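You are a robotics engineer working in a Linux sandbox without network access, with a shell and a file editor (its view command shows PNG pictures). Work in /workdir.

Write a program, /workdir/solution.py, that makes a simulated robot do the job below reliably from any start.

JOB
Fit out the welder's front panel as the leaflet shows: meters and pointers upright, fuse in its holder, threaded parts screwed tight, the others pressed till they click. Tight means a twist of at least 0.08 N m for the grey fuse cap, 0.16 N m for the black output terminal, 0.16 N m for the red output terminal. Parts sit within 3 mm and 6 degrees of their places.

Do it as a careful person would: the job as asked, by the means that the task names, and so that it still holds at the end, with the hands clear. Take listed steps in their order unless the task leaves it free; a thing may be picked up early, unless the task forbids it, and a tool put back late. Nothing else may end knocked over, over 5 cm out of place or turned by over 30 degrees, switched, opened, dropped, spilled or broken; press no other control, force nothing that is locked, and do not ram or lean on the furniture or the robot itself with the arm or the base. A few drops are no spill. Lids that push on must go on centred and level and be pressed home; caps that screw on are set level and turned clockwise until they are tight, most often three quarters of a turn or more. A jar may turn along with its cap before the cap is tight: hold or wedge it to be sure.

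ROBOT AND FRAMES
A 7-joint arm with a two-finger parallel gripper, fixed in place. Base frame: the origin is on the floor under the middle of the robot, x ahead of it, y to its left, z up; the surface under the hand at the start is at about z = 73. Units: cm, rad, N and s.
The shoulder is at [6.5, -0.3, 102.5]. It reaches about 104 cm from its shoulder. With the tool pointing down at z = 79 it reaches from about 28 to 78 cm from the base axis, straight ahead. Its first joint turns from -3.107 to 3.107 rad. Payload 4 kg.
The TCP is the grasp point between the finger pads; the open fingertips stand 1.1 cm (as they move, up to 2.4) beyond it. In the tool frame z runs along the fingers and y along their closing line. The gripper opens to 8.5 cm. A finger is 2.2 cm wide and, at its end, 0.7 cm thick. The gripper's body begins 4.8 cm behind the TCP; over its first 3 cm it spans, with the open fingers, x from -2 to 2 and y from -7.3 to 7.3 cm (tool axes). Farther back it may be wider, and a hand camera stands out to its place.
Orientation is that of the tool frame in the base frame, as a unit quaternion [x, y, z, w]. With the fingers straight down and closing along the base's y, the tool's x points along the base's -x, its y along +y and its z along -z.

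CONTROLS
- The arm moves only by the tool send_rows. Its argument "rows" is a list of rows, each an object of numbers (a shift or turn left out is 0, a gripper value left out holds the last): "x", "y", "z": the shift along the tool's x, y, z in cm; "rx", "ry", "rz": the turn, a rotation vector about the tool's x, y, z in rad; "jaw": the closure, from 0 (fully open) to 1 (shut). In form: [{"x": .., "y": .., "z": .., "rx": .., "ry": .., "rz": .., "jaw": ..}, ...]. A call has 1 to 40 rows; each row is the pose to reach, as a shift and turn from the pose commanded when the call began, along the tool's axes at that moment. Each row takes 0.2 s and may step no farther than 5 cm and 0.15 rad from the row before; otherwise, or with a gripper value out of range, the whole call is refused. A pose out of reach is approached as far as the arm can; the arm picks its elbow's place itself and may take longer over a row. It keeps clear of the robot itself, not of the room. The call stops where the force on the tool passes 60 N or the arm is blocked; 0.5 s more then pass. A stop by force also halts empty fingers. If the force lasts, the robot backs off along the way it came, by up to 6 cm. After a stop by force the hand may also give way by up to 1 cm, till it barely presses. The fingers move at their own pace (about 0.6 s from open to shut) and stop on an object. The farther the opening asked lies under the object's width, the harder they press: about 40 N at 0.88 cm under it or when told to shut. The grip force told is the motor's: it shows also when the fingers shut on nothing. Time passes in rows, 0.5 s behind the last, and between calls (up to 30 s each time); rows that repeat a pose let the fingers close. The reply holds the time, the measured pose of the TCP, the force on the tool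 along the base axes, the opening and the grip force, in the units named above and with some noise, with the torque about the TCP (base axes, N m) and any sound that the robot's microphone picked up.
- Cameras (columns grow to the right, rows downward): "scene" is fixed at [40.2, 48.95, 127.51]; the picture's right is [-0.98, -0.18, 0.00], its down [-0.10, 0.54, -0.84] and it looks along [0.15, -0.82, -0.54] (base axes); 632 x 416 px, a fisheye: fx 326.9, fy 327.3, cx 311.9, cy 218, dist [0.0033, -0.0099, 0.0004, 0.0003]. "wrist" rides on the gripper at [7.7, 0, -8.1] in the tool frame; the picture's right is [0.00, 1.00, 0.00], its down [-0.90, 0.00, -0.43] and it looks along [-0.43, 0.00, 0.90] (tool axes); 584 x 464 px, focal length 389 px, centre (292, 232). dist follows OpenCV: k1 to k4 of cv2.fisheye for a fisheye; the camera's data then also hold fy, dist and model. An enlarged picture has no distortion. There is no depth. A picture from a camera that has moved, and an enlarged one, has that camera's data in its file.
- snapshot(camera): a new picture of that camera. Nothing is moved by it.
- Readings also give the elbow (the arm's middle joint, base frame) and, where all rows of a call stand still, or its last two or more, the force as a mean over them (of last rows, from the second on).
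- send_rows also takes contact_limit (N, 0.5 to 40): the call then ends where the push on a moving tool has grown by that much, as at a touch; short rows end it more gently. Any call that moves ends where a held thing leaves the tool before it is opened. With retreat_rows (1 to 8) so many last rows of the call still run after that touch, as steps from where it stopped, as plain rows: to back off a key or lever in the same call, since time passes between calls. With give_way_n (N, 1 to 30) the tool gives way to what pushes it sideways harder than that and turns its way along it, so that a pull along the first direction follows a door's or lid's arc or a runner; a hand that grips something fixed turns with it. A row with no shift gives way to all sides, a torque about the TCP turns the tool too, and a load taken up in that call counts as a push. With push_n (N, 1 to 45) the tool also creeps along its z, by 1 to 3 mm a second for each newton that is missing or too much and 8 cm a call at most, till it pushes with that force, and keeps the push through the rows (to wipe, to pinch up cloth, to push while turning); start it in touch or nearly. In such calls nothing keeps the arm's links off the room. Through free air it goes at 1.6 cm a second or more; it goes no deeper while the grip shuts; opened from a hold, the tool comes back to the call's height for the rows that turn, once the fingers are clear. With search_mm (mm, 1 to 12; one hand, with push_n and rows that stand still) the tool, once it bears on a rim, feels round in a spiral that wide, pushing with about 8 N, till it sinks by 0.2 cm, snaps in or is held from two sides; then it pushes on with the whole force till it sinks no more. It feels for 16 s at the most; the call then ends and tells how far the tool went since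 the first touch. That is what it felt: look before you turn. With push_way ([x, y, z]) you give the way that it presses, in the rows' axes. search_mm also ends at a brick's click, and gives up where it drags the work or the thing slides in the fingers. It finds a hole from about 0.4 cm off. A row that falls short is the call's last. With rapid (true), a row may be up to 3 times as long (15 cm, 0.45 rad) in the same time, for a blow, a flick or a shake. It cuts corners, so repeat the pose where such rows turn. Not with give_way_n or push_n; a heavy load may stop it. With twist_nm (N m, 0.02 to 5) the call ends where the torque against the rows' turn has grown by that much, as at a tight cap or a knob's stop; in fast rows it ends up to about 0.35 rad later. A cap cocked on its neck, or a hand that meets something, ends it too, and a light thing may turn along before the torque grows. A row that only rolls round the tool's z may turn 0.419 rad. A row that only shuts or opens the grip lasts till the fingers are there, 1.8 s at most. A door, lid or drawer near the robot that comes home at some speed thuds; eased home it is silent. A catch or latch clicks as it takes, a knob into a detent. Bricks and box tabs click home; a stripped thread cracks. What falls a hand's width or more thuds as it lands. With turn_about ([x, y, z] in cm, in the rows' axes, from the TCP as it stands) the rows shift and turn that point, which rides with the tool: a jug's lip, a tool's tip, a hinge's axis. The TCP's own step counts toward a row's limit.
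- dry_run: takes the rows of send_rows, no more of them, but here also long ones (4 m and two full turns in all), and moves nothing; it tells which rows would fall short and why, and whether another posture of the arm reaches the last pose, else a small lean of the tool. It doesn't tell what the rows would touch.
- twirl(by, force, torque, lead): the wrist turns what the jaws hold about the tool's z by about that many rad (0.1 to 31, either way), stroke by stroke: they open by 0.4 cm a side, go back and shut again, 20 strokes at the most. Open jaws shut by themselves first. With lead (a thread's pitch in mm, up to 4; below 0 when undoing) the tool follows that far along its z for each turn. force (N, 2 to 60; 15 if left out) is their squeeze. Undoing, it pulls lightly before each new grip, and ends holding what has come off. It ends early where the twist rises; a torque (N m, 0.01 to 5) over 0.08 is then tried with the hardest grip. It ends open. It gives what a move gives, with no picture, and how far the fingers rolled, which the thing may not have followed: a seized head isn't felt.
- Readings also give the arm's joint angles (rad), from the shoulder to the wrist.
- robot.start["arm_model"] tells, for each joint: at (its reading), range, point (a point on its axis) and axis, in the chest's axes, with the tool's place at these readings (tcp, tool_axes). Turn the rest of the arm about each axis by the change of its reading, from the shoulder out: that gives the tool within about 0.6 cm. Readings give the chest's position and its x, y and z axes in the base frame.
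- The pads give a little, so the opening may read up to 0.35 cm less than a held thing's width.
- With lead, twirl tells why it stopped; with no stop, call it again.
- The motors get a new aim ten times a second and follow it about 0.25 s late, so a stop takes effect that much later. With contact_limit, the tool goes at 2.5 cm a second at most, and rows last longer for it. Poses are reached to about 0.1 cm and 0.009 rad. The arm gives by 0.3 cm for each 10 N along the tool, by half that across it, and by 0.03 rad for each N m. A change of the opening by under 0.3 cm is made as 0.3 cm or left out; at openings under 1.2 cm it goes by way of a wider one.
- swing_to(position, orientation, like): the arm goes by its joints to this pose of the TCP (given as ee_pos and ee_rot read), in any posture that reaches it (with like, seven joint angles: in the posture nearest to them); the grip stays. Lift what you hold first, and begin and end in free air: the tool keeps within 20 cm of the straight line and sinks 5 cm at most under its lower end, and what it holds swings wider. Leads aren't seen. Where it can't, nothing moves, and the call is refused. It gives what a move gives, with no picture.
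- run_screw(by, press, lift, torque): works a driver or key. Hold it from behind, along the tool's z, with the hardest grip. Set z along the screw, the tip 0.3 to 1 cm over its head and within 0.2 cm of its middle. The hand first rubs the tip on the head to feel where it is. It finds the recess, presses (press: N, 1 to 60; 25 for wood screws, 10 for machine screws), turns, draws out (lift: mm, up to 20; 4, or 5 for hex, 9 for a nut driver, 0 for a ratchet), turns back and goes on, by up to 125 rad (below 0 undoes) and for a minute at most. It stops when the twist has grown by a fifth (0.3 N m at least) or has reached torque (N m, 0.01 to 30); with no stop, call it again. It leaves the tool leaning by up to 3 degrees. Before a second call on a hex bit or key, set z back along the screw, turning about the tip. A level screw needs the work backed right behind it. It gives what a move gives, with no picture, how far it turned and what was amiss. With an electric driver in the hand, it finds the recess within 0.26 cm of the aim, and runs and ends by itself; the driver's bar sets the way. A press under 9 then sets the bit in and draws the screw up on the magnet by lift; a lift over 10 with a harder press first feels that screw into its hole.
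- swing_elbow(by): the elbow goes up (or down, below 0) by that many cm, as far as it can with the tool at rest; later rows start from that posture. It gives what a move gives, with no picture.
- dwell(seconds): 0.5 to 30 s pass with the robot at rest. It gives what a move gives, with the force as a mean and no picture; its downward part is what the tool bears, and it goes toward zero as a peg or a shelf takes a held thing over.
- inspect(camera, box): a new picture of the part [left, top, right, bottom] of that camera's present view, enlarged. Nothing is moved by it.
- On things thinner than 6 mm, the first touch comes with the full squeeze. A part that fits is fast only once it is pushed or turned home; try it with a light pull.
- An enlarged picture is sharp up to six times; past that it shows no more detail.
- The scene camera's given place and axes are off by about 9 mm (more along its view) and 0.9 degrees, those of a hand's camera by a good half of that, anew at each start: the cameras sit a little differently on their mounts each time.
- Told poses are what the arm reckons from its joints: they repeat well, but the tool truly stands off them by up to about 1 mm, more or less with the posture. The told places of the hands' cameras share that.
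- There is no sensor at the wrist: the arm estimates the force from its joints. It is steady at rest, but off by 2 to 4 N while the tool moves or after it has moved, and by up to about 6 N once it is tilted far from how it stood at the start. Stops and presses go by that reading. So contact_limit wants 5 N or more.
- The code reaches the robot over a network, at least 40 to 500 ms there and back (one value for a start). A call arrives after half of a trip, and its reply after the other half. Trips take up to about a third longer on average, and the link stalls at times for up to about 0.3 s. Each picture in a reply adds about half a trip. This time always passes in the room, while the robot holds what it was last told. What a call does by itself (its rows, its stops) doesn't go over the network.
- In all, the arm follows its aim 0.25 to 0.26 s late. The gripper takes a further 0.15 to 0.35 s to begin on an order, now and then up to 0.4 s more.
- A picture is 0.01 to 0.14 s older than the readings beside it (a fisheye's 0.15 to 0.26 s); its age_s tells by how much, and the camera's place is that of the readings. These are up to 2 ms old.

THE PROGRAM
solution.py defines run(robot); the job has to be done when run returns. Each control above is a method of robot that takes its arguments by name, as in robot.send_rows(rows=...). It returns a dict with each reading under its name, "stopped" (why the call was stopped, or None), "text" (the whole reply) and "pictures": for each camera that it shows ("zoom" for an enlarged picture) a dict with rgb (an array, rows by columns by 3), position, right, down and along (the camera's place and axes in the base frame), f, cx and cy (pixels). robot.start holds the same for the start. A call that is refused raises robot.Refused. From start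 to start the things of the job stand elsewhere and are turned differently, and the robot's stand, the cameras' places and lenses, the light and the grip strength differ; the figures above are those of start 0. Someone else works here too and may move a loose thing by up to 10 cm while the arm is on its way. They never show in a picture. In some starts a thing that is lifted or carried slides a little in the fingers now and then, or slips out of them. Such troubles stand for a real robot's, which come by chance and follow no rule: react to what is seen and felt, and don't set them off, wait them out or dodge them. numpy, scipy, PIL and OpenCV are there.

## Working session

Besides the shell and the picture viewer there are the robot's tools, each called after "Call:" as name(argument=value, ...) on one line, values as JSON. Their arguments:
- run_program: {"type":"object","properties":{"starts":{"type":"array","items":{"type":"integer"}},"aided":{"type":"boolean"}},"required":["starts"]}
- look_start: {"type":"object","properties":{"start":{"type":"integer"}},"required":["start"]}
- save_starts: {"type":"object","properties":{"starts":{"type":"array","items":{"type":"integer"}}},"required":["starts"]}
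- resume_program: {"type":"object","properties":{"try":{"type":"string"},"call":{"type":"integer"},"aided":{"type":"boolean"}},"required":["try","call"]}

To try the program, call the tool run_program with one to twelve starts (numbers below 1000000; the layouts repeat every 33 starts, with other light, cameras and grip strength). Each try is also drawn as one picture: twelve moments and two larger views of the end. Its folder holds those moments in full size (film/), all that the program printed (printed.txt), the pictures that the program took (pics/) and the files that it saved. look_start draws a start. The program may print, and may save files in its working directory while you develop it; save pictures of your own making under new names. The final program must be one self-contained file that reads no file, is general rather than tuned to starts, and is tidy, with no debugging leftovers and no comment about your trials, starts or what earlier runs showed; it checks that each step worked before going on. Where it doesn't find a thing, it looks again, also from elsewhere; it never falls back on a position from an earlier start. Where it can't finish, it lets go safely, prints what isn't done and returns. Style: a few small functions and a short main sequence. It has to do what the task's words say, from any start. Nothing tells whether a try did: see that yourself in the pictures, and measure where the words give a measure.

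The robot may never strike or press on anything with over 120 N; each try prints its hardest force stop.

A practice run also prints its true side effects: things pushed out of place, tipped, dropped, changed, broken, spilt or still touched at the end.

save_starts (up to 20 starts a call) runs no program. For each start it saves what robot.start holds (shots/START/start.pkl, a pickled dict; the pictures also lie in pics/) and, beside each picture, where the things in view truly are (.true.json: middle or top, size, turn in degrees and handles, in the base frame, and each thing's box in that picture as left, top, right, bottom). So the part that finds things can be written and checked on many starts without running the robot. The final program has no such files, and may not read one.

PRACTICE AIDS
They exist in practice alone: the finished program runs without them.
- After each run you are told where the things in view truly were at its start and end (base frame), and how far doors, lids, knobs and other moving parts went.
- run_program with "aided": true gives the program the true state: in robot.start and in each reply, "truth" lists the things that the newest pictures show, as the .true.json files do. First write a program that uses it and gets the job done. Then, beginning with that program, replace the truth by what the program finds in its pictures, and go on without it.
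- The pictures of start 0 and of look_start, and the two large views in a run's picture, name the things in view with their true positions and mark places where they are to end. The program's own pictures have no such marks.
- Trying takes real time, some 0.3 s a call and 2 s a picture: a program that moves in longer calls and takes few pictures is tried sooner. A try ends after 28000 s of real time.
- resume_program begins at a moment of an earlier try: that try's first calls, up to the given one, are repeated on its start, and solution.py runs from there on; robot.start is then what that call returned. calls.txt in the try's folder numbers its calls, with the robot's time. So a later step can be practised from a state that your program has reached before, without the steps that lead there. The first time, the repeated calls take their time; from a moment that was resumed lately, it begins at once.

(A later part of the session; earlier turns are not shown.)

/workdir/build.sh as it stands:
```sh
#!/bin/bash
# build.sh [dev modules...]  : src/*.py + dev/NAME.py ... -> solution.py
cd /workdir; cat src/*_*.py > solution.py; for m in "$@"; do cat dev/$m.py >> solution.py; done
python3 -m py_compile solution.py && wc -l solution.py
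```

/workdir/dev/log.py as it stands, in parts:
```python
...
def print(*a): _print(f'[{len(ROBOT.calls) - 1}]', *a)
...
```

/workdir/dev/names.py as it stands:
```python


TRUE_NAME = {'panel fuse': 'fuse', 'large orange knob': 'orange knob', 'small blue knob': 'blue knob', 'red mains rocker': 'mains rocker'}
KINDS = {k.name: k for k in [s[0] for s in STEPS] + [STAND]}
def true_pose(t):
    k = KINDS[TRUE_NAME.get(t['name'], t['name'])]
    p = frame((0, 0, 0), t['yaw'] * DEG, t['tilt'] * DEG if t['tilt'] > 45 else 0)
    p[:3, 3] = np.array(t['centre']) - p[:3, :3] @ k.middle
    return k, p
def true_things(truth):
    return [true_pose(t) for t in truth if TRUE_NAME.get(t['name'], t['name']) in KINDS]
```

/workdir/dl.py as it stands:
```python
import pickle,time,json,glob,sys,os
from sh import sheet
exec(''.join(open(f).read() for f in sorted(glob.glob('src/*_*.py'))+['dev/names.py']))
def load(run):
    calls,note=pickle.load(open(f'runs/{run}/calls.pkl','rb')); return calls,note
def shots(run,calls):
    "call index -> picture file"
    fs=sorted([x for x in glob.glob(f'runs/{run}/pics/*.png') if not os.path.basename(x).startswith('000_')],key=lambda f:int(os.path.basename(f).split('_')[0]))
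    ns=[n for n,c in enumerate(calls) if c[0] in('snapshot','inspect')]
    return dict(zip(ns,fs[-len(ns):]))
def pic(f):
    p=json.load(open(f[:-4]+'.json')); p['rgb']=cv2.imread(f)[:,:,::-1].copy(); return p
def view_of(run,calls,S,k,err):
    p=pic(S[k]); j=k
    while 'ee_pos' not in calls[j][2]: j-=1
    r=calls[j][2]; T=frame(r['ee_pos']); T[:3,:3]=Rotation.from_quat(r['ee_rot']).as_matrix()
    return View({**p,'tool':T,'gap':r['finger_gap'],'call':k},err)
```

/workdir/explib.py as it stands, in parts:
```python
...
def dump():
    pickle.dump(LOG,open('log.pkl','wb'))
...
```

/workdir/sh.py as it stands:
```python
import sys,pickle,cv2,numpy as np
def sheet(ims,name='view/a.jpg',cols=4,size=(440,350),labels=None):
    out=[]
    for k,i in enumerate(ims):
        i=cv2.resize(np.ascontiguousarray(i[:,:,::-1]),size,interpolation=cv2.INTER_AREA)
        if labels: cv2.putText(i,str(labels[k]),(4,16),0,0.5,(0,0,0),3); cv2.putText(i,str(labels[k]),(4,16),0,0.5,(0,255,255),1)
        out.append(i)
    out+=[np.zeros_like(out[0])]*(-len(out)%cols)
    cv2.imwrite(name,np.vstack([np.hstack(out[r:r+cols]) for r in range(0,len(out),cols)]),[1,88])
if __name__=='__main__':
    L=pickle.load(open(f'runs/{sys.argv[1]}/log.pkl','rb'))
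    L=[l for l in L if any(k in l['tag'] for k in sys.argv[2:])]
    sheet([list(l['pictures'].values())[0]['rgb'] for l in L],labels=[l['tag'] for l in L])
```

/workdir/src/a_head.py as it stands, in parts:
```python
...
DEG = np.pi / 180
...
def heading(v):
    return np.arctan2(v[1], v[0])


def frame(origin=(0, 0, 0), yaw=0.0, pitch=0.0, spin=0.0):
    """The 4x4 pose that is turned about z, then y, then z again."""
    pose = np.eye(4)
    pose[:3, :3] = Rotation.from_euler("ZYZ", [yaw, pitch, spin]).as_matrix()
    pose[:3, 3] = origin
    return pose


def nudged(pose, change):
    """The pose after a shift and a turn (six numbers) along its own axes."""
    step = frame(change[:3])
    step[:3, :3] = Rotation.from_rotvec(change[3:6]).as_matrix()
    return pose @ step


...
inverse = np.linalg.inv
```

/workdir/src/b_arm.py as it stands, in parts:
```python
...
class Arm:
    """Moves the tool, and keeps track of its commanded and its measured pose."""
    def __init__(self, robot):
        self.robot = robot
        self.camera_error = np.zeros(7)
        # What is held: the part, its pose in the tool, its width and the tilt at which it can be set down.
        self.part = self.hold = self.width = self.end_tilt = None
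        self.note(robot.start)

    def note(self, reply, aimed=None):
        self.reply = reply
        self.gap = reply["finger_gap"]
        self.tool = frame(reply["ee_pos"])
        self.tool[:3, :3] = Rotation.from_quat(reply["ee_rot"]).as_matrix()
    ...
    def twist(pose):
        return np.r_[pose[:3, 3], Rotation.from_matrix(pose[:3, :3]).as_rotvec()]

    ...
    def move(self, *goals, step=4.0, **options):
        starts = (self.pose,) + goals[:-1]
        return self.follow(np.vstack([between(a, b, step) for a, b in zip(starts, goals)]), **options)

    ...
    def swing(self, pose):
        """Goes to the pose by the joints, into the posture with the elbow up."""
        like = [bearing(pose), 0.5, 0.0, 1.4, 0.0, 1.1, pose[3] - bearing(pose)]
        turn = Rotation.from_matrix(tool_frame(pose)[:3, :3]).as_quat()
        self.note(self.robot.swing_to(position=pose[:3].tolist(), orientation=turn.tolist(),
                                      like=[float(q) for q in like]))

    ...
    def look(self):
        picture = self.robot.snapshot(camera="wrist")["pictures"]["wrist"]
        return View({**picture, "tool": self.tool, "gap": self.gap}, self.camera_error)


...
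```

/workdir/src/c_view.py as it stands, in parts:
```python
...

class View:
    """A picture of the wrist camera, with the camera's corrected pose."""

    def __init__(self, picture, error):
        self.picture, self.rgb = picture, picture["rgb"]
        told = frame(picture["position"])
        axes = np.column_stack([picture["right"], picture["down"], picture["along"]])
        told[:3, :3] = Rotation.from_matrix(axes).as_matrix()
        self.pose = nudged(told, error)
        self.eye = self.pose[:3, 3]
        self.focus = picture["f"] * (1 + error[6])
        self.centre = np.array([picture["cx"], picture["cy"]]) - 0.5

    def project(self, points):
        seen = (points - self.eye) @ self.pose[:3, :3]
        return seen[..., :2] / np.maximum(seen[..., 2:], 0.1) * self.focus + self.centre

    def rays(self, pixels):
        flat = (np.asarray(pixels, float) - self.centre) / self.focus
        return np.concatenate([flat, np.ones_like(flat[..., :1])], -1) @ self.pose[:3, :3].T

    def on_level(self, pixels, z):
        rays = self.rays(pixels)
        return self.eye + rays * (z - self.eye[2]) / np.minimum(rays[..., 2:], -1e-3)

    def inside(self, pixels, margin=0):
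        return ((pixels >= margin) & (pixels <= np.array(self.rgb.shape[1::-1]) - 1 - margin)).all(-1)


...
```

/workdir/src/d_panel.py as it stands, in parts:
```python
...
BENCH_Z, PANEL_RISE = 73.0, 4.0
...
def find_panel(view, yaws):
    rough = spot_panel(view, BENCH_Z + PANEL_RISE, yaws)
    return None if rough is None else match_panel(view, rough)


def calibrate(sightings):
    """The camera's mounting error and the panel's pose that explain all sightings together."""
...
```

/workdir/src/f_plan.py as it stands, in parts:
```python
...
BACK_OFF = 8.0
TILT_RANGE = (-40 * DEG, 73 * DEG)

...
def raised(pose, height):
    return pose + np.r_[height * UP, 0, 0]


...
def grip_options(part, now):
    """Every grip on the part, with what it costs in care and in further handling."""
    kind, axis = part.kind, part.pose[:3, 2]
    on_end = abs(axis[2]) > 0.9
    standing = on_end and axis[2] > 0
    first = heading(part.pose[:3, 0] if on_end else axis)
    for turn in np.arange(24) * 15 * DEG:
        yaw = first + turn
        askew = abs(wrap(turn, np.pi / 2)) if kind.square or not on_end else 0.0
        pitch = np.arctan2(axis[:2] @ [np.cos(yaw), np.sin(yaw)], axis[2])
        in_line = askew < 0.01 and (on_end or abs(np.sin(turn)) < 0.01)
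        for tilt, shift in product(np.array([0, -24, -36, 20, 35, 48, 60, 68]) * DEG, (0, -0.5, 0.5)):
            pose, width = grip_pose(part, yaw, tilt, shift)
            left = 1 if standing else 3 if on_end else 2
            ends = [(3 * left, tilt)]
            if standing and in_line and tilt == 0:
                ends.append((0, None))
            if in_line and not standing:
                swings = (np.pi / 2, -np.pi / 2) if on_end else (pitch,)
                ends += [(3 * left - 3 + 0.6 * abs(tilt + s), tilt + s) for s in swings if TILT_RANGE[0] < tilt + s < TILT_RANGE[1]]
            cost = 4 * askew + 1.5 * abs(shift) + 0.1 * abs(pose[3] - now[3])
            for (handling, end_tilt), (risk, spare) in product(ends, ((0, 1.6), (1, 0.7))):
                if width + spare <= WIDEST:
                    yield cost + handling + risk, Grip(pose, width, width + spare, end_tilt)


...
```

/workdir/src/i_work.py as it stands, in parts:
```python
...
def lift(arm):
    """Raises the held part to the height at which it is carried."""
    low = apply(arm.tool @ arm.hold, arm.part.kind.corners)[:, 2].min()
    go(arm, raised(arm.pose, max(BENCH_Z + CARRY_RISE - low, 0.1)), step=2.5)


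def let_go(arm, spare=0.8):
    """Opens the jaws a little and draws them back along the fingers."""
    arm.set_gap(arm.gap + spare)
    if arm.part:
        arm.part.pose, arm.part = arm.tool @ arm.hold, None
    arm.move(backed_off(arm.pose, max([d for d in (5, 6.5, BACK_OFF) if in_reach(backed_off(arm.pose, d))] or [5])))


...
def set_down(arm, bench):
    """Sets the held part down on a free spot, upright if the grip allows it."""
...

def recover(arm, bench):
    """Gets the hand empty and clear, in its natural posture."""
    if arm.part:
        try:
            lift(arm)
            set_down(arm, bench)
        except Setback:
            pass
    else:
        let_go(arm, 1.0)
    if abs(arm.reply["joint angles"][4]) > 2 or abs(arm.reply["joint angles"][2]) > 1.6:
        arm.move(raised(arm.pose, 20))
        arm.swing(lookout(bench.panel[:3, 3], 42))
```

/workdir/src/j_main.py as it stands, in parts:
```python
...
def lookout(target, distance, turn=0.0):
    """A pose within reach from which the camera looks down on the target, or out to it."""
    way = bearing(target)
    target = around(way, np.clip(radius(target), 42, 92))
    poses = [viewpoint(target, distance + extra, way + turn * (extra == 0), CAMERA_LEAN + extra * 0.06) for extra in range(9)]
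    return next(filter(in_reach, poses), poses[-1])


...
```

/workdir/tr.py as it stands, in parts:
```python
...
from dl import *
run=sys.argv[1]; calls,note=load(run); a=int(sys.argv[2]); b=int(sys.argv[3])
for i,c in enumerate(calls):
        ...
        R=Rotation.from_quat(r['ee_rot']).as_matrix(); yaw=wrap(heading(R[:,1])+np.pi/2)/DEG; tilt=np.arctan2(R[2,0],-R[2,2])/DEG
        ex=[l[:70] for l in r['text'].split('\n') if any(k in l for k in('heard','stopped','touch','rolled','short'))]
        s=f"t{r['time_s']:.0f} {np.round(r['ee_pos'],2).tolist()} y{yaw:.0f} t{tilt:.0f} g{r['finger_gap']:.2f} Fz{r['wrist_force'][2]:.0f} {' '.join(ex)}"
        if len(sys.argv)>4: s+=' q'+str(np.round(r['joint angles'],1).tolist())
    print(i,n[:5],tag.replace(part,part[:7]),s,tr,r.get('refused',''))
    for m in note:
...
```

View /workdir/view/a.jpg

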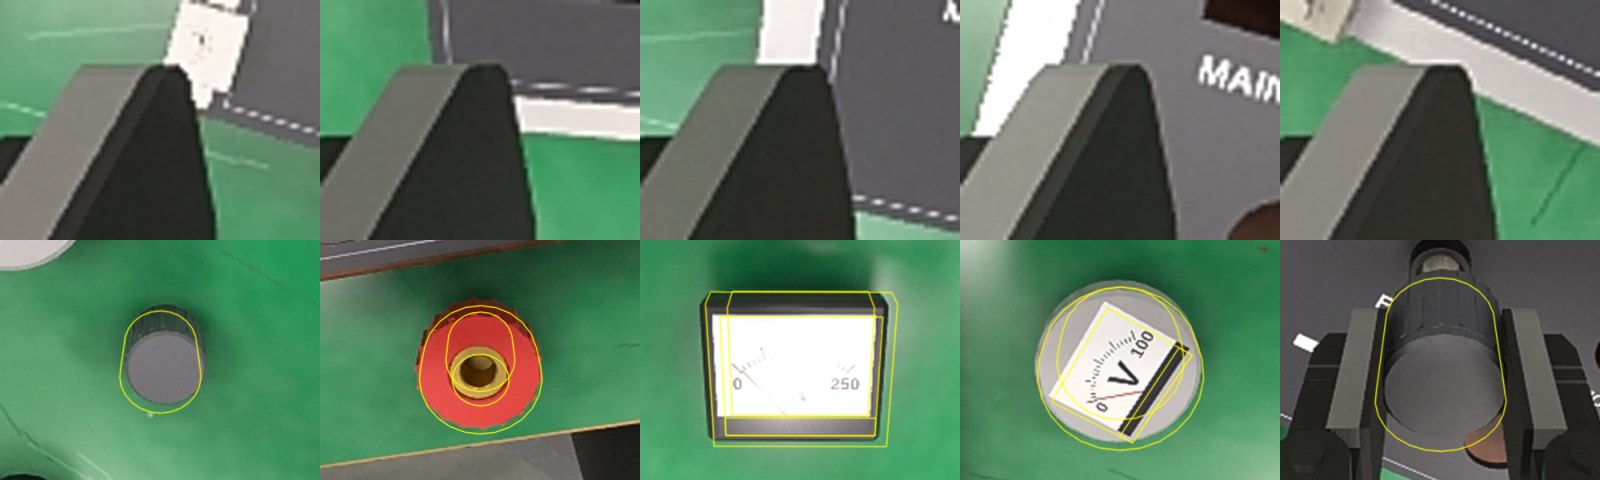

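```bash
cd /workdir && python3 - <<'E'
s=open('src/c_view.py').read()
a=s.index('class View'); b=s.index('    def project')
s=s[:a]+'''class View:
    """A picture of the wrist camera, placed by the tool's pose and the camera's corrected mount."""

    def __init__(self, picture, error):
        self.picture, self.rgb, self.tool = picture, picture["rgb"], picture["tool"]
        self.pose = nudged(self.tool @ picture["mount"], error)
        self.eye = self.pose[:3, 3]
        self.focus = picture["f"] * (1 + error[6])
        self.centre = np.array([picture["cx"], picture["cy"]]) - 0.5

'''+s[b:]
open('src/c_view.py','w').write(s)
s=open('src/b_arm.py').read()
s=s.replace('''        self.note(robot.start)
''','''        self.note(robot.start)
        told = robot.start["pictures"]["wrist"]
        camera = frame(told["position"])
        camera[:3, :3] = Rotation.from_matrix(np.column_stack([told["right"], told["down"], told["along"]])).as_matrix()
        self.mount = inverse(self.tool) @ camera
''').replace('"tool": self.tool, "gap"','"tool": self.tool, "mount": self.mount, "gap"')
open('src/b_arm.py','w').write(s)
s=open('dl.py').read()
a=s.index('def view_of')
s=s[:a]+'''def tool_of(r):
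    T=frame(r['ee_pos']); T[:3,:3]=Rotation.from_quat(r['ee_rot']).as_matrix(); return T
def view_of(run,calls,S,k,err):
    p=pic(S[k]); j=k
    while 'ee_pos' not in calls[j][2]: j-=1
    r=calls[j][2]; t=json.load(open(f'runs/{run}/pics/000_wrist.json')); C=frame(t['position']); C[:3,:3]=Rotation.from_matrix(np.column_stack([t['right'],t['down'],t['along']])).as_matrix()
    return View({**p,'tool':tool_of(r),'mount':inverse(tool_of(calls[0][2]))@C,'gap':r['finger_gap'],'call':k},err)
def recal(run):
    "calls, note, shots, camera error, panel (recomputed, cached)"
    calls,note=load(run); S=shots(run,calls); f=f'runs/{run}/cal.pkl'
    if not os.path.exists(f):
        panel=note[0][1] if run<'012' else [m[2] for m in note if m[0]=='calibrate'][0][0][1]
        V=[view_of(run,calls,S,k,np.zeros(7)) for k in list(S)[1:] if run<'012' or 'survey' in calls[k][3]]
        sg=[(v,*f) for v in V for f in [find_panel(v,heading(panel[:3,0])+np.array([-2,0,2])*DEG)] if f]
        pickle.dump(calibrate(sg),open(f,'wb'))
    return (calls,note,S,*pickle.load(open(f,'rb')))
'''
open('dl.py','w').write(s)
E
cat > t4.py <<'E'
from dl import *
for run in ['012_start0','012_start7']+[f'011_start{s}' for s in (0,3,7,11,17,22)]:
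    calls,note,S,err,panel=recal(run); print(run,err.round(4),panel[:3,3].round(2),round(heading(panel[:3,0])/DEG,2))
    d=np.array([Arm.twist(inverse(tool_of(calls[i-1][2]))@tool_of(c[2])) for i,c in enumerate(calls) if c[0]=='dwell']); print('   settle',np.abs(d).max(0).round(4))
E
python3 t4.py
```

```text
012_start0 [-1.216e-01 -1.199e-01 -5.390e-01 -1.300e-03 -4.800e-03 -5.100e-03
 -2.000e-04] [50.53 12.52 76.98] -89.9
   settle [0.0388 0.051  0.0572 0.0041 0.0051 0.0026]
012_start7 [-5.444e-01  9.910e-02 -5.870e-02  1.700e-03  1.400e-03  9.700e-03
 -1.000e-04] [55.46  2.53 76.93] -90.05
   settle [0.0784 0.0552 0.0906 0.0024 0.0039 0.0049]
011_start0 [-1.553e-01 -2.702e-01 -4.710e-01 -5.800e-03 -3.800e-03 -4.500e-03
  1.000e-04] [50.54 12.54 76.96] -89.92
   settle [0.0233 0.0453 0.0445 0.0017 0.0022 0.0042]
011_start3 [-1.3000e-01  1.5880e-01  1.1556e+00 -7.9000e-03 -4.4000e-03  4.1000e-03
  2.0000e-04] [ 48.1  -30.41  76.99] -135.07
   settle [0.0352 0.0361 0.0399 0.0026 0.0019 0.0046]
011_start7 [-0.6345  0.2614 -0.0993  0.0057  0.0038  0.0067 -0.    ] [55.44  2.56 76.99] -89.82
   settle [0.0314 0.0501 0.0699 0.0019 0.002  0.0056]
011_start11 [ 1.708e-01 -2.926e-01 -9.759e-01  3.400e-03 -8.500e-03 -4.500e-03
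 -2.000e-04] [55.16 37.58 76.89] -44.88
   settle [0.0224 0.022  0.0543 0.0018 0.0006 0.0026]
011_start17 [-7.119e-01  6.150e-02 -3.779e-01  2.600e-03 -1.260e-02 -1.030e-02
  2.000e-04] [55.47 27.48 77.09] -89.92
   settle [0.0551 0.0583 0.0367 0.0024 0.002  0.0024]
011_start22 [ 1.916e-01  5.944e-01 -2.719e-01 -4.100e-03 -4.800e-03 -2.500e-03
  2.000e-04] [62.24 16.29 77.01] -44.81
   settle [0.0209 0.0415 0.0498 0.0019 0.002  0.004 ]
```

```bash
cd /workdir && cat > t4.py <<'E'
from dl import *
for run in ['012_start0','012_start7']:
    calls,note,S,err,panel=recal(run); T=[];C=[];D=[]
    for k in S:
        v=view_of(run,calls,S,k,np.zeros(7)); t=v.picture; c=frame(t['position']); c[:3,:3]=Rotation.from_matrix(np.column_stack([t['right'],t['down'],t['along']])).as_matrix()
        T.append(v.tool); C.append(c); D.append(calls[k-1][0]=='dwell')
    M=v.picture['mount']; D=np.array(D)
    f=lambda x:np.array([Arm.twist(inverse(frame(x[6:9])@nudged(t@M,x[:6]))@c) for t,c in zip(T,C)])
    x=least_squares(lambda x:(f(x)*[1,1,1,30,30,30]).ravel(),np.zeros(9),loss='soft_l1',f_scale=.02).x; r=f(x)
    print(x.round(4)); print('dwell',r[D].std(0).round(4)); print('other',r[~D].std(0).round(4),np.abs(r[~D]).max(0).round(4))
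E
python3 t4.py
```

```text
[-0.0306 -0.1849 -0.0903  0.0011 -0.0009  0.0004  0.2088  0.0288  0.0096]
dwell [0.0147 0.0152 0.0122 0.0008 0.0007 0.0009]
other [0.0296 0.0309 0.0279 0.0011 0.0011 0.001 ] [0.0795 0.0947 0.0611 0.003  0.0029 0.0025]
[-0.1932  0.0654  0.0282  0.0024  0.0014  0.0004 -0.0878  0.1711  0.0225]
dwell [0.0086 0.0205 0.0105 0.0008 0.0012 0.0006]
other [0.0358 0.0189 0.034  0.0013 0.0014 0.0011] [0.0682 0.0535 0.0607 0.0023 0.0026 0.0029]
```

```bash
cd /workdir && python3 - <<'E'
s=open('src/f_plan.py').read()
s=s.replace('(-40 * DEG, 73 * DEG)','(-40 * DEG, 63 * DEG)').replace('[0, -24, -36, 20, 35, 48, 60, 68]','[0, -18, -30, -36, 20, 35, 48, 60]')
open('src/f_plan.py','w').write(s)
s=open('src/i_work.py').read()
a=s.index('def recover')
s=s[:a]+'''def recover(arm, bench):
    """Gets the hand empty and clear, in its natural posture."""
    if arm.part:
        try:
            lift(arm)
            set_down(arm, bench)
        except Setback:
            if arm.part:
                arm.move(raised(arm.pose, BENCH_Z - arm.pose[2]), contact_limit=5)
    if arm.part or arm.pose[2] < BENCH_Z + 10:
        let_go(arm, 1.0)
    if abs(arm.reply["joint angles"][4]) > 2 or abs(arm.reply["joint angles"][2]) > 1.6:
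        arm.move(raised(arm.pose, 20))
        arm.swing(lookout(bench.panel[:3, 3], 42))
'''
open('src/i_work.py','w').write(s)
E
./build.sh names stub log
```

```text
1014 solution.py
```

Call:
run_program(starts=[3,11,22,29], aided=true)

```text
start 3: the program ran to its end; ended at 349 s after 168 calls; force stops 0; side effects: none; picture: runs/013_start3/film.png
truly, at the start (base frame, cm): panel fuse middle [68.7, -31.1, 74.9], turned 2.0 degrees; square ammeter middle [75.8, -23.1, 74.5], turned 36.0 degrees; round voltmeter middle [28.5, -48.9, 74.5], turned 67.0 degrees; green pilot light middle [39.2, -56.3, 74.1], turned -176.0 degrees; yellow pilot light middle [75.3, -6.6, 74.1], turned -57.0 degrees; red pilot light middle [66.6, -7.0, 74.1], turned -113.0 degrees; large orange knob middle [39.2, -44.7, 74.0], turned -36.0 degrees; small blue knob middle [29.9, -22.6, 74.0], turned -23.0 degrees; small blue knob middle [23.6, -29.7, 74.0], turned -160.0 degrees; red mains rocker middle [72.5, -14.2, 74.5], turned 76.0 degrees; remote receptacle middle [63.3, -14.0, 74.3], turned -27.0 degrees; grey fuse cap middle [19.0, -33.7, 74.3], turned 95.0 degrees; black output terminal middle [35.8, -12.2, 74.6], turned -178.0 degrees; red output terminal middle [29.7, -38.0, 74.6], turned 67.0 degrees
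truly, at the end (base frame, cm): square ammeter middle [75.8, -23.1, 74.5], turned 36.0 degrees; round voltmeter middle [28.5, -48.9, 74.5], turned 67.0 degrees; green pilot light middle [39.2, -56.3, 74.1], turned -176.0 degrees; yellow pilot light middle [75.3, -6.6, 74.1], turned -57.0 degrees; red pilot light middle [66.6, -7.0, 74.1], turned -113.0 degrees; large orange knob middle [39.2, -44.7, 74.0], turned -36.0 degrees; small blue knob middle [29.9, -22.6, 74.0], turned -23.0 degrees; small blue knob middle [23.6, -29.7, 74.0], turned -160.0 degrees; red mains rocker middle [72.5, -14.2, 74.5], turned 76.0 degrees; remote receptacle middle [63.3, -14.0, 74.3], turned -27.0 degrees; grey fuse cap middle [43.6, -25.9, 78.3], turned 93.0 degrees; black output terminal middle [63.0, -0.6, 74.7], turned -12.0 degrees; red output terminal middle [29.7, -38.0, 74.6], turned 67.0 degrees; fuse stand middle [52.1, -5.4, 73.8], turned -132.0 degrees
[76] black output terminal: it slipped out of the fingers
[88] black output terminal: it slipped out of the fingers
[97] black output terminal: the jaws did not close on it
[168] not done: ['black output terminal', 'red output terminal', 'square ammeter', 'round voltmeter', 'green pilot light', 'yellow pilot light', 'red pilot light', 'remote receptacle', 'mains rocker', 'blue knob', 'orange knob', 'blue knob']
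[168] real 182 cpu 10

start 11: the program ran to its end; ended at 972 s after 404 calls; force stops 0; side effects: none; picture: runs/013_start11/film.png
truly, at the start (base frame, cm): panel fuse middle [38.6, 32.0, 74.9], turned 143.0 degrees; square ammeter middle [24.1, 56.8, 74.5], turned -152.0 degrees; round voltmeter middle [76.4, 34.9, 74.5], turned 57.0 degrees; green pilot light middle [69.8, 14.3, 74.1], turned -139.0 degrees; yellow pilot light middle [53.1, 63.4, 74.1], turned -171.0 degrees; red pilot light middle [35.3, 37.6, 74.1], turned 89.0 degrees; large orange knob middle [62.8, 22.5, 74.0], turned 60.0 degrees; small blue knob middle [61.3, 9.0, 74.0], turned 33.0 degrees; small blue knob middle [75.4, 20.1, 74.0], turned 160.0 degrees; red mains rocker middle [26.2, 46.2, 74.5], turned 99.0 degrees; remote receptacle middle [35.4, 50.4, 74.3], turned -51.0 degrees; grey fuse cap middle [58.3, 15.0, 74.3], turned 6.0 degrees; black output terminal middle [40.2, 58.0, 74.6], turned 80.0 degrees; red output terminal middle [71.1, 24.8, 74.6], turned 100.0 degrees; fuse stand middle [31.4, 42.1, 73.8], turned -45.0 degrees
truly, at the end (base frame, cm): square ammeter middle [58.4, 47.3, 76.7], turned -45.0 degrees; round voltmeter middle [64.9, 40.8, 76.7], turned -46.0 degrees; green pilot light middle [55.0, 43.9, 77.2], turned -121.0 degrees; yellow pilot light middle [58.2, 40.6, 77.2], turned -135.0 degrees; red pilot light middle [61.5, 37.4, 77.2], turned -135.0 degrees; large orange knob middle [54.3, 36.6, 78.2], turned -45.0 degrees; small blue knob middle [49.5, 41.5, 78.2], turned -45.0 degrees; small blue knob middle [59.1, 31.8, 78.2], turned -46.0 degrees; red mains rocker middle [46.2, 37.6, 76.9], turned -45.0 degrees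; remote receptacle middle [55.3, 28.6, 76.9], turned -59.0 degrees; grey fuse cap middle [50.6, 33.0, 78.3], turned 31.0 degrees; black output terminal middle [43.8, 33.2, 77.0], turned 90.0 degrees; red output terminal middle [50.8, 26.1, 77.0], turned 77.0 degrees; fuse stand middle [31.4, 42.1, 73.8], turned -45.0 degrees; panel leaflet middle [83.1, 55.9, 86.3], turned -40.0 degrees
[274] mains rocker: it does not go in
[298] mains rocker: it sits badly in the fingers
[336] mains rocker: it does not go in
[404] not done: []
[404] real 443 cpu 18

start 22: the program ran to its end; ended at 638 s after 194 calls; force stops 0; side effects: none; picture: runs/013_start22/film.png
truly, at the start (base frame, cm): panel fuse middle [62.3, -3.6, 74.9], turned -117.0 degrees; square ammeter middle [55.3, 49.4, 74.5], turned 132.0 degrees; round voltmeter middle [49.6, 2.8, 74.5], turned 162.0 degrees; green pilot light middle [66.6, 1.6, 74.1], turned 179.0 degrees; yellow pilot light middle [57.3, 30.0, 74.1], turned 34.0 degrees; red pilot light middle [28.7, 37.6, 74.1], turned -11.0 degrees; large orange knob middle [75.4, -10.1, 74.0], turned 165.0 degrees; small blue knob middle [81.8, 10.5, 74.0], turned -106.0 degrees; small blue knob middle [77.0, 7.4, 74.0], turned 98.0 degrees; red mains rocker middle [55.3, 37.2, 74.5], turned 86.0 degrees; remote receptacle middle [48.4, 24.5, 74.3], turned 32.0 degrees; grey fuse cap middle [85.4, -2.1, 74.3], turned 122.0 degrees; black output terminal middle [30.4, 20.1, 74.6], turned 122.0 degrees; red output terminal middle [68.3, -15.2, 74.6], turned -83.0 degrees; fuse stand middle [38.5, 20.9, 73.8], turned -45.0 degrees
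truly, at the end (base frame, cm): square ammeter middle [65.5, 26.0, 76.7], turned -45.0 degrees; round voltmeter middle [72.0, 19.5, 76.7], turned -44.0 degrees; green pilot light middle [66.7, -6.1, 74.1], turned 102.0 degrees; yellow pilot light middle [57.3, 30.0, 74.1], turned 34.0 degrees; red pilot light middle [28.7, 37.6, 74.1], turned -11.0 degrees; large orange knob middle [75.4, -10.1, 74.0], turned 165.0 degrees; small blue knob middle [81.8, 10.5, 74.0], turned -106.0 degrees; small blue knob middle [77.0, 7.4, 74.0], turned 98.0 degrees; red mains rocker middle [55.3, 37.2, 74.5], turned 86.0 degrees; remote receptacle middle [48.4, 24.5, 74.3], turned 32.0 degrees; grey fuse cap middle [57.7, 11.8, 78.3], turned 108.0 degrees; black output terminal middle [50.8, 12.0, 77.0], turned 141.0 degrees; red output terminal middle [57.9, 4.9, 77.1], turned 2.0 degrees; fuse stand middle [38.5, 20.9, 73.8], turned -45.0 degrees
truly, parts that move: meter welder current dial turns from 0 (shut) to 240 (open) degrees: 0 at the start, 0 to 0 on the way, 0 at the end
[121] square ammeter: the jaws did not close on it
[182] green pilot light: there is no room for the fingers
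[184] green pilot light: there is no room for the fingers
[186] green pilot light: there is no room for the fingers
[188] green pilot light: there is no room for the fingers
[190] green pilot light: there is no room for the fingers
[192] green pilot light: there is no room for the fingers
[194] green pilot light: there is no room for the fingers
[194] not done: ['green pilot light', 'yellow pilot light', 'red pilot light', 'remote receptacle', 'mains rocker', 'blue knob', 'orange knob', 'blue knob']
[194] real 308 cpu 15

start 29: the program ran to its end; ended at 630 s after 199 calls; force stops 0; side effects: panel out red on the floor; picture: runs/013_start29/film.png
truly, at the start (base frame, cm): panel fuse middle [47.8, 21.0, 74.9], turned -35.0 degrees; square ammeter middle [70.4, 26.6, 74.5], turned -11.0 degrees; round voltmeter middle [69.2, -12.0, 74.5], turned 174.0 degrees; green pilot light middle [49.5, -17.4, 74.1], turned -114.0 degrees; yellow pilot light middle [54.5, 34.4, 74.1], turned 83.0 degrees; red pilot light middle [75.0, 36.1, 74.1], turned -117.0 degrees; large orange knob middle [61.8, -17.5, 74.0], turned 87.0 degrees; small blue knob middle [48.5, -7.8, 74.0], turned 134.0 degrees; small blue knob middle [72.2, -19.8, 74.0], turned 175.0 degrees; red mains rocker middle [47.0, 13.5, 74.5], turned 121.0 degrees; remote receptacle middle [93.0, 39.7, 74.3], turned 64.0 degrees; grey fuse cap middle [47.5, -3.1, 74.3], turned 8.0 degrees; black output terminal middle [62.1, 31.3, 74.6], turned 86.0 degrees; red output terminal middle [59.6, -9.5, 74.6], turned -138.0 degrees
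truly, at the end (base frame, cm): square ammeter middle [70.4, 26.6, 74.5], turned -11.0 degrees; yellow pilot light middle [54.5, 34.4, 74.1], turned 83.0 degrees; red pilot light middle [75.0, 36.1, 74.1], turned -117.0 degrees; red mains rocker middle [47.0, 13.5, 74.5], turned 121.0 degrees; remote receptacle middle [93.0, 39.7, 74.3], turned 64.0 degrees; grey fuse cap middle [59.1, 7.5, 78.3], turned -14.0 degrees; black output terminal middle [54.4, 12.5, 77.0], turned 45.0 degrees; fuse stand middle [52.0, 27.5, 73.8], turned -90.0 degrees
[56] grey fuse cap: the jaws did not close on it
[103] red output terminal: it slipped out of the fingers
[126] red output terminal: the hand did not get through
[197] red output terminal: it slipped out of the fingers
[199] not done: ['red output terminal', 'square ammeter', 'round voltmeter', 'green pilot light', 'yellow pilot light', 'red pilot light', 'remote receptacle', 'mains rocker', 'blue knob', 'orange knob', 'blue knob']
[199] real 288 cpu 11
```

```bash
cd /workdir && python3 - <<'E'
s=open('tr.py').read()
s=s.replace("ex=[l[:70] for l in r['text'].split('\\n') if any(k in l for k in('heard','stopped','touch','rolled','short'))]","ex=[l.replace('the tool went since the first touch','went').replace('stopped in row','stop')[:WID] for l in r['text'].split('\\n') if any(k in l for k in('heard','stopped','touch','rolled','short'))]")
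s=s.replace("run=sys.argv[1];","WID=int(os.environ.get('W',34)); run=sys.argv[1];").replace("    print(i,n[:5],tag.replace(part,part[:7]),s,tr,r.get('refused',''))","    if n!='snapshot': print(i,tag.split('|')[1].split('<')[0] if not tag.split('|')[1].startswith('travel') else tag.split('|')[1].split('<')[1],s.replace(', ',' '),tr.replace(', ',' '),r.get('refused',''))")
open('tr.py','w').write(s)
E
W=120 python3 tr.py 013_start3 70 112; echo; W=120 python3 tr.py 013_start29 52 57;  W=120 python3 tr.py 013_start29 98 130 q;  W=120 python3 tr.py 013_start29 190 199
```

```text
70 take t180 [35.76 -12.22 77.09] y-103 t-0 g5.45 Fz-0  T[35.8 -12.2 74.6] -178 0 
71 set_gap t182 [35.74 -12.21 77.1] y-103 t-0 g3.75 Fz-0  T[35.8 -12.2 74.6] -178 0 
72 lift t183 [35.67 -12.21 84.27] y-103 t-0 g3.75 Fz-3  T[35.7 -12.2 81.8] -178 0 
73 line_up t185 [43.78 -19.05 84.26] y-90 t-0 g3.75 Fz-3  T[43.7 -19.1 80.6] -169 1 
75 line_up t185 [43.88 -19.03 84.34] y-90 t0 g0.00 Fz-2 stop 1: the held thing left the tool; the commanded pose is now the measured one T[51.6 -15.9 78.0] -5 126 
76 set_gap t186 [43.88 -19.03 84.35] y-90 t0 g0.00 Fz-2  T[55.1 -8.7 74.7] -15 63 
77 search t189 [40.73 -17.56 98.37] y-27 t26 g8.49 Fz-2  T[55.1 -8.7 74.7] -15 63 
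   grip [56.49 -9.07 76.27] [-15. -30.] 3.8 33
79 aim_at t192 [60.34 -10.13 83.2] y-15 t-30 g8.49 Fz-3  T[55.1 -8.7 74.7] -15 63 
   grip [56.49 -9.07 76.27] [-15. -30.] 3.8 33
81 take t194 [58.87 -9.65 80.64] y-15 t-30 g5.41 Fz-0  T[55.1 -8.7 74.7] -15 63 
82 take t196 [56.54 -9.07 76.31] y-15 t-30 g5.41 Fz-2  T[55.1 -8.7 74.7] -15 63 
83 set_gap t198 [56.52 -9.08 76.29] y-15 t-30 g4.12 Fz-2  T[55.1 -8.5 74.7] -13 63 
84 lift t200 [56.51 -9.04 83.46] y-15 t-30 g4.12 Fz-2  T[55.1 -8.5 81.9] -13 63 
85 set_down t202 [59.87 -0.37 80.58] y-1 t33 g4.12 Fz-2  T[60.6 -0.2 78.5] 23 87 
87 set_down t207 [61.48 -0.72 80.98] y120 t33 g4.12 Fz-1  T[61.0 -0.2 78.9] 145 87 
88 set_down t208 [61.54 -0.68 78.16] y120 t33 g3.29 Fz-4  T[61.0 0.5 75.8] 158 82 
89 set_gap t209 [61.54 -0.69 78.17] y120 t33 g4.37 Fz-3   
90 let_go t210 [63.71 -4.5 84.92] y120 t33 g4.37 Fz-2   
91 search t214 [58.04 -0.65 98.39] y-1 t26 g8.49 Fz-0  T[55.6 2.2 74.7] 56 63 
   grip [56.47  3.49 76.2 ] [ 56. -36.] 3.8 27
93 aim_at t218 [59.02 7.31 82.61] y56 t-36 g8.49 Fz-0  T[55.6 2.2 74.7] 56 63 
   grip [56.47  3.49 76.2 ] [ 56. -36.] 3.8 27
95 take t220 [58.11 5.96 80.28] y56 t-36 g5.41 Fz-1  T[55.6 2.2 74.7] 56 63 
96 take t223 [56.42 3.47 76.24] y56 t-36 g5.41 Fz0  T[55.6 2.2 74.7] 56 63 
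97 set_gap t225 [56.59 3.58 76.69] y56 t-36 g2.07 Fz8  T[55.2 1.4 74.8] 52 75 
98 set_gap t226 [56.58 3.59 76.7] y56 t-36 g3.04 Fz0   
99 let_go t227 [59.12 7.36 82.7] y56 t-36 g3.04 Fz-0   
   grip [56.46  3.47 76.21] [-124.   35.] 3.8 -28
100 aim_at t235 [58.93 7.17 82.38] y-124 t35 g8.51 Fz-2  T[55.4 1.1 74.7] 65 64 
   grip [56.05  2.5  76.18] [-115.   35.] 3.8 -29
102 take t236 [57.21 5.05 80.09] y-115 t35 g5.41 Fz-1  T[55.4 1.1 74.7] 65 64 
103 take t239 [56.01 2.45 75.96] y-115 t35 g5.41 Fz-0  T[55.4 1.1 74.7] 65 64 
104 set_gap t240 [56.14 2.58 76.43] y-115 t35 g3.31 Fz8  T[55.2 0.9 74.8] 69 73 
105 lift t242 [56.04 2.52 83.36] y-115 t35 g3.31 Fz-3  T[55.1 0.8 81.7] 69 73 
106 set_down t248 [61.25 2.46 80.66] y32 t-29 g3.29 Fz-2  T[60.8 1.9 78.1] -146 67 
108 set_down t251 [61.19 1.85 81.25] y-28 t-29 g3.20 Fz-2  T[60.5 2.0 78.7] 153 69 
109 set_down t252 [61.23 1.81 78.5] y-28 t-29 g3.20 Fz-1  T[60.5 2.0 75.9] 154 69 
110 set_down t253 [61.15 1.81 77.34] y-28 t-29 g3.20 Fz2  T[60.4 2.0 74.7] 153 69 
111 set_gap t255 [61.15 1.81 77.34] y-28 t-29 g4.81 Fz-1  T[60.7 2.1 74.7] 152 63 
112 let_go t256 [63.97 0.3 82.8] y-28 t-29 g4.81 Fz-2  T[60.7 2.1 74.7] 152 63 
   grip [59.1   2.78 76.16] [-26.  35.] 3.8 -34

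52 aim_at t102 [47.51 -3.11 84.39] y-22 t0 g8.47 Fz-2  T[47.5 -3.1 74.3] 8 0 
   grip [47.5 -3.1 76.4] [-22.   0.] 2.5 None
54 take t105 [47.5 -3.12 81.41] y-22 t-0 g4.11 Fz-1  T[47.5 -3.1 74.3] 8 0 
55 take t108 [47.53 -3.05 76.38] y-22 t-0 g4.11 Fz-2  T[46.0 -0.3 74.3] 8 0 
56 set_gap t110 [47.53 -3.05 76.41] y-22 t-0 g0.00 Fz-2  T[46.0 -0.3 74.3] 8 0 
57 set_gap t111 [47.53 -3.05 76.41] y-22 t-0 g1.00 Fz-2   
98 take t413 [59.57 -9.54 82.16] y27 t0 g5.44 Fz-2  q[-0.3 0.8 -0.1 1.4 0.1 0.9 0.6] T[59.6 -9.5 74.6] -138 0 
99 take t416 [59.57 -9.57 77.15] y27 t0 g5.44 Fz0  q[-0.3 0.9 -0.1 1.5 0.1 0.8 0.5] T[59.6 -9.5 74.6] -138 0 
100 set_gap t418 [59.6 -9.5 77.2] y27 t-0 g3.77 Fz0  q[-0.2 0.9 -0.1 1.5 0.1 0.8 0.5] T[59.6 -9.5 74.6] -138 0 
101 lift t420 [59.52 -9.51 84.44] y27 t-0 g3.77 Fz-2  q[-0.3 0.8 -0.1 1.4 0.1 1.0 0.6] T[59.5 -9.5 81.2] -140 1 
102 line_up t421 [59.24 -8.66 84.44] y28 t-0 g0.00 Fz-1 stop 1: the held thing left the tool; the commanded pose is now the measured one q[-0.2 0.7 -0.1 1.4 0.1 1.0 0.6] T[57.2 -6.8 74.9] -152 90 
103 set_gap t422 [59.24 -8.68 84.42] y28 t-0 g0.00 Fz-1  q[-0.2 0.8 -0.1 1.4 0.1 1.0 0.6] T[56.0 -7.4 74.9] -152 90 
104 search t425 [55.79 -8.09 98.39] y-9 t26 g8.47 Fz-2  q[-0.2 0.3 -0.0 1.9 -0.0 0.6 0.0] T[56.0 -7.4 74.9] -152 90 
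   grip [54.1  -8.41 75.94] [-152.  -36.] 3.8 54
106 aim_at t432 [49.95 -10.65 82.4] y-152 t-36 g8.47 Fz-1  q[-0.7 0.6 -0.1 2.2 -1.6 0.5 -0.6] T[56.0 -7.4 74.9] -152 90 
   grip [54.1  -8.41 75.94] [-152.  -36.] 3.8 54
108 take t435 [51.49 -9.75 79.99] y-152 t-36 g5.40 Fz-2  q[-0.6 0.7 -0.1 2.2 -1.7 0.5 -0.4] T[56.0 -7.4 74.9] -152 90 
109 take t438 [54.13 -8.42 75.92] y-152 t-36 g5.40 Fz-1  q[-0.5 0.8 -0.1 2.1 -1.9 0.5 -0.3] T[56.0 -7.4 74.9] -152 90 
110 set_gap t439 [54.09 -8.43 75.91] y-152 t-36 g3.18 Fz-2  q[-0.5 0.8 -0.1 2.1 -1.9 0.5 -0.3] T[56.0 -7.4 74.9] -152 90 
111 lift t441 [54.06 -8.44 83.15] y-152 t-36 g3.18 Fz-3  q[-0.6 0.6 -0.1 2.1 -1.5 0.4 -0.7] T[56.0 -7.4 82.1] -152 90 
112 set_down t450 [50.04 39.12 83.13] y34 t49 g3.18 Fz-3  q[1.5 1.0 1.0 2.2 0.5 -0.7 -1.1] T[50.8 39.6 80.9] 34 89 
113 set_down t452 [49.86 41.89 80.8] y43 t54 g3.18 Fz-2  q[1.4 1.1 0.9 2.2 0.5 -1.0 -1.0] T[50.6 42.6 78.6] 43 90 
115 set_down t454 [49.8 41.82 81.12] y44 t54 g3.18 Fz-1  q[1.4 1.1 0.9 2.2 0.5 -1.0 -1.0] T[50.5 42.5 78.9] 44 90 
116 set_down t455 [49.83 41.81 78.3] y44 t54 g3.18 Fz-1  q[1.4 1.2 0.9 2.2 0.4 -1.1 -1.0] T[50.6 42.5 76.1] 44 90 
117 set_down t458 [49.84 41.79 77.06] y44 t54 g3.18 Fz2  q[1.4 1.2 0.9 2.2 0.4 -1.1 -1.0] T[50.6 42.5 74.9] 44 90 
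118 set_gap t459 [49.78 41.72 76.94] y43 t54 g4.81 Fz-1  q[1.4 1.2 0.9 2.2 0.4 -1.1 -1.0] T[51.4 43.2 74.9] 43 90 
119 let_go t461 [45.06 37.3 81.61] y43 t54 g4.81 Fz-2  q[1.4 1.1 1.0 2.4 0.4 -1.2 -0.9] T[51.4 43.3 74.9] 43 90 
   grip [51.19 43.04 76.03] [43.  0.] 3.8 0.0
120 aim_at t464 [51.23 42.97 83.95] y43 t-0 g8.47 Fz0  q[1.2 1.1 1.1 1.1 2.2 -1.4 -2.7] T[51.4 43.3 74.9] 43 90 
   grip [52.06 43.91 76.18] [43.  0.] 3.8 0.0
122 take t466 [52.16 43.96 81.14] y43 t-0 g5.40 Fz-2  q[1.1 1.2 1.0 1.0 2.2 -1.4 -2.7] T[51.4 43.3 74.9] 43 90 
123 take t470 [51.96 43.91 76.11] y43 t-0 g5.40 Fz-1  q[1.1 1.2 1.0 1.1 2.2 -1.3 -2.7] T[51.4 43.3 74.9] 43 90 
124 set_gap t472 [51.98 43.91 76.16] y43 t0 g3.18 Fz-1  q[1.1 1.2 1.0 1.1 2.2 -1.3 -2.6] T[51.4 43.3 74.9] 45 90 
125 lift t473 [51.94 43.9 83.35] y43 t-0 g3.18 Fz-1  q[1.1 1.1 1.0 1.0 2.2 -1.4 -2.7] T[51.3 43.3 82.1] 45 90 
126 set_down t476 [51.64 43.33 82.47] y13 t-0 g3.18 Fz-1 out of reach approached as far as the arm can: row 5 (row 5: joint 7 at its end (1 is at the shoulder); short by 0.2 cm q[1.2 1.4 1.6 1.1 1.7 -1.7 -3.1] T[50.8 43.1 81.2] 15 90 
127 lift t477 [51.63 43.33 83.4] y13 t-0 g3.18 Fz-2  q[1.2 1.4 1.7 1.1 1.7 -1.7 -3.1]  
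128 set_down t478 [51.63 43.33 83.39] y13 t-0 g3.18 Fz-2 out of reach approached as far as the arm can: row 1 (row 1: joint 7 at its end (1 is at the shoulder); short by 0.3 cm q[1.2 1.4 1.7 1.1 1.7 -1.7 -3.1]  
129 recover t483 [51.58 43.36 76.17] y13 t-0 g3.18 Fz-2 stop 3: the force on the tool changed by as much as was asked; the commanded pose now lies on the row's line as far alo q[1.2 1.5 1.6 1.1 1.6 -1.6 -3.0]  
130 set_gap t484 [51.58 43.37 76.17] y13 t-0 g4.22 Fz-2  q[1.2 1.5 1.6 1.1 1.6 -1.6 -3.0]  
190 take t608 [45.89 38.21 77.98] y43 t60 g5.40 Fz-1  T[50.5 42.5 74.9] -137 90 
191 take t611 [49.02 41.09 75.56] y43 t60 g5.40 Fz-0  T[50.5 42.5 74.9] -137 90 
192 set_gap t614 [49.01 41.12 75.54] y43 t60 g3.18 Fz-0  T[50.5 42.5 74.9] -137 90 
193 lift t615 [48.98 41.09 82.78] y43 t60 g3.18 Fz-3  T[50.5 42.5 82.1] -137 90 
194 set_down t621 [50.97 42.03 80.6] y-46 t-30 g3.18 Fz-3  T[50.5 42.5 78.6] -46 90 
196 set_down t626 [42.35 34.44 80.94] y22 t-30 g0.00 Fz-2 heard: thud stop 13: the held thing left the tool; the commanded pose is now the measured one T[4.1 53.7 4.9] 91 142 
197 set_gap t627 [42.36 34.43 80.93] y22 t-30 g0.00 Fz-2  T[-55.8 129.6 2.7] 113 105 
198 set_gap t628 [42.36 34.43 80.93] y22 t-30 g1.00 Fz-2   
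199 let_go t630 [46.06 35.91 87.89] y22 t-30 g1.00 Fz-1   
```

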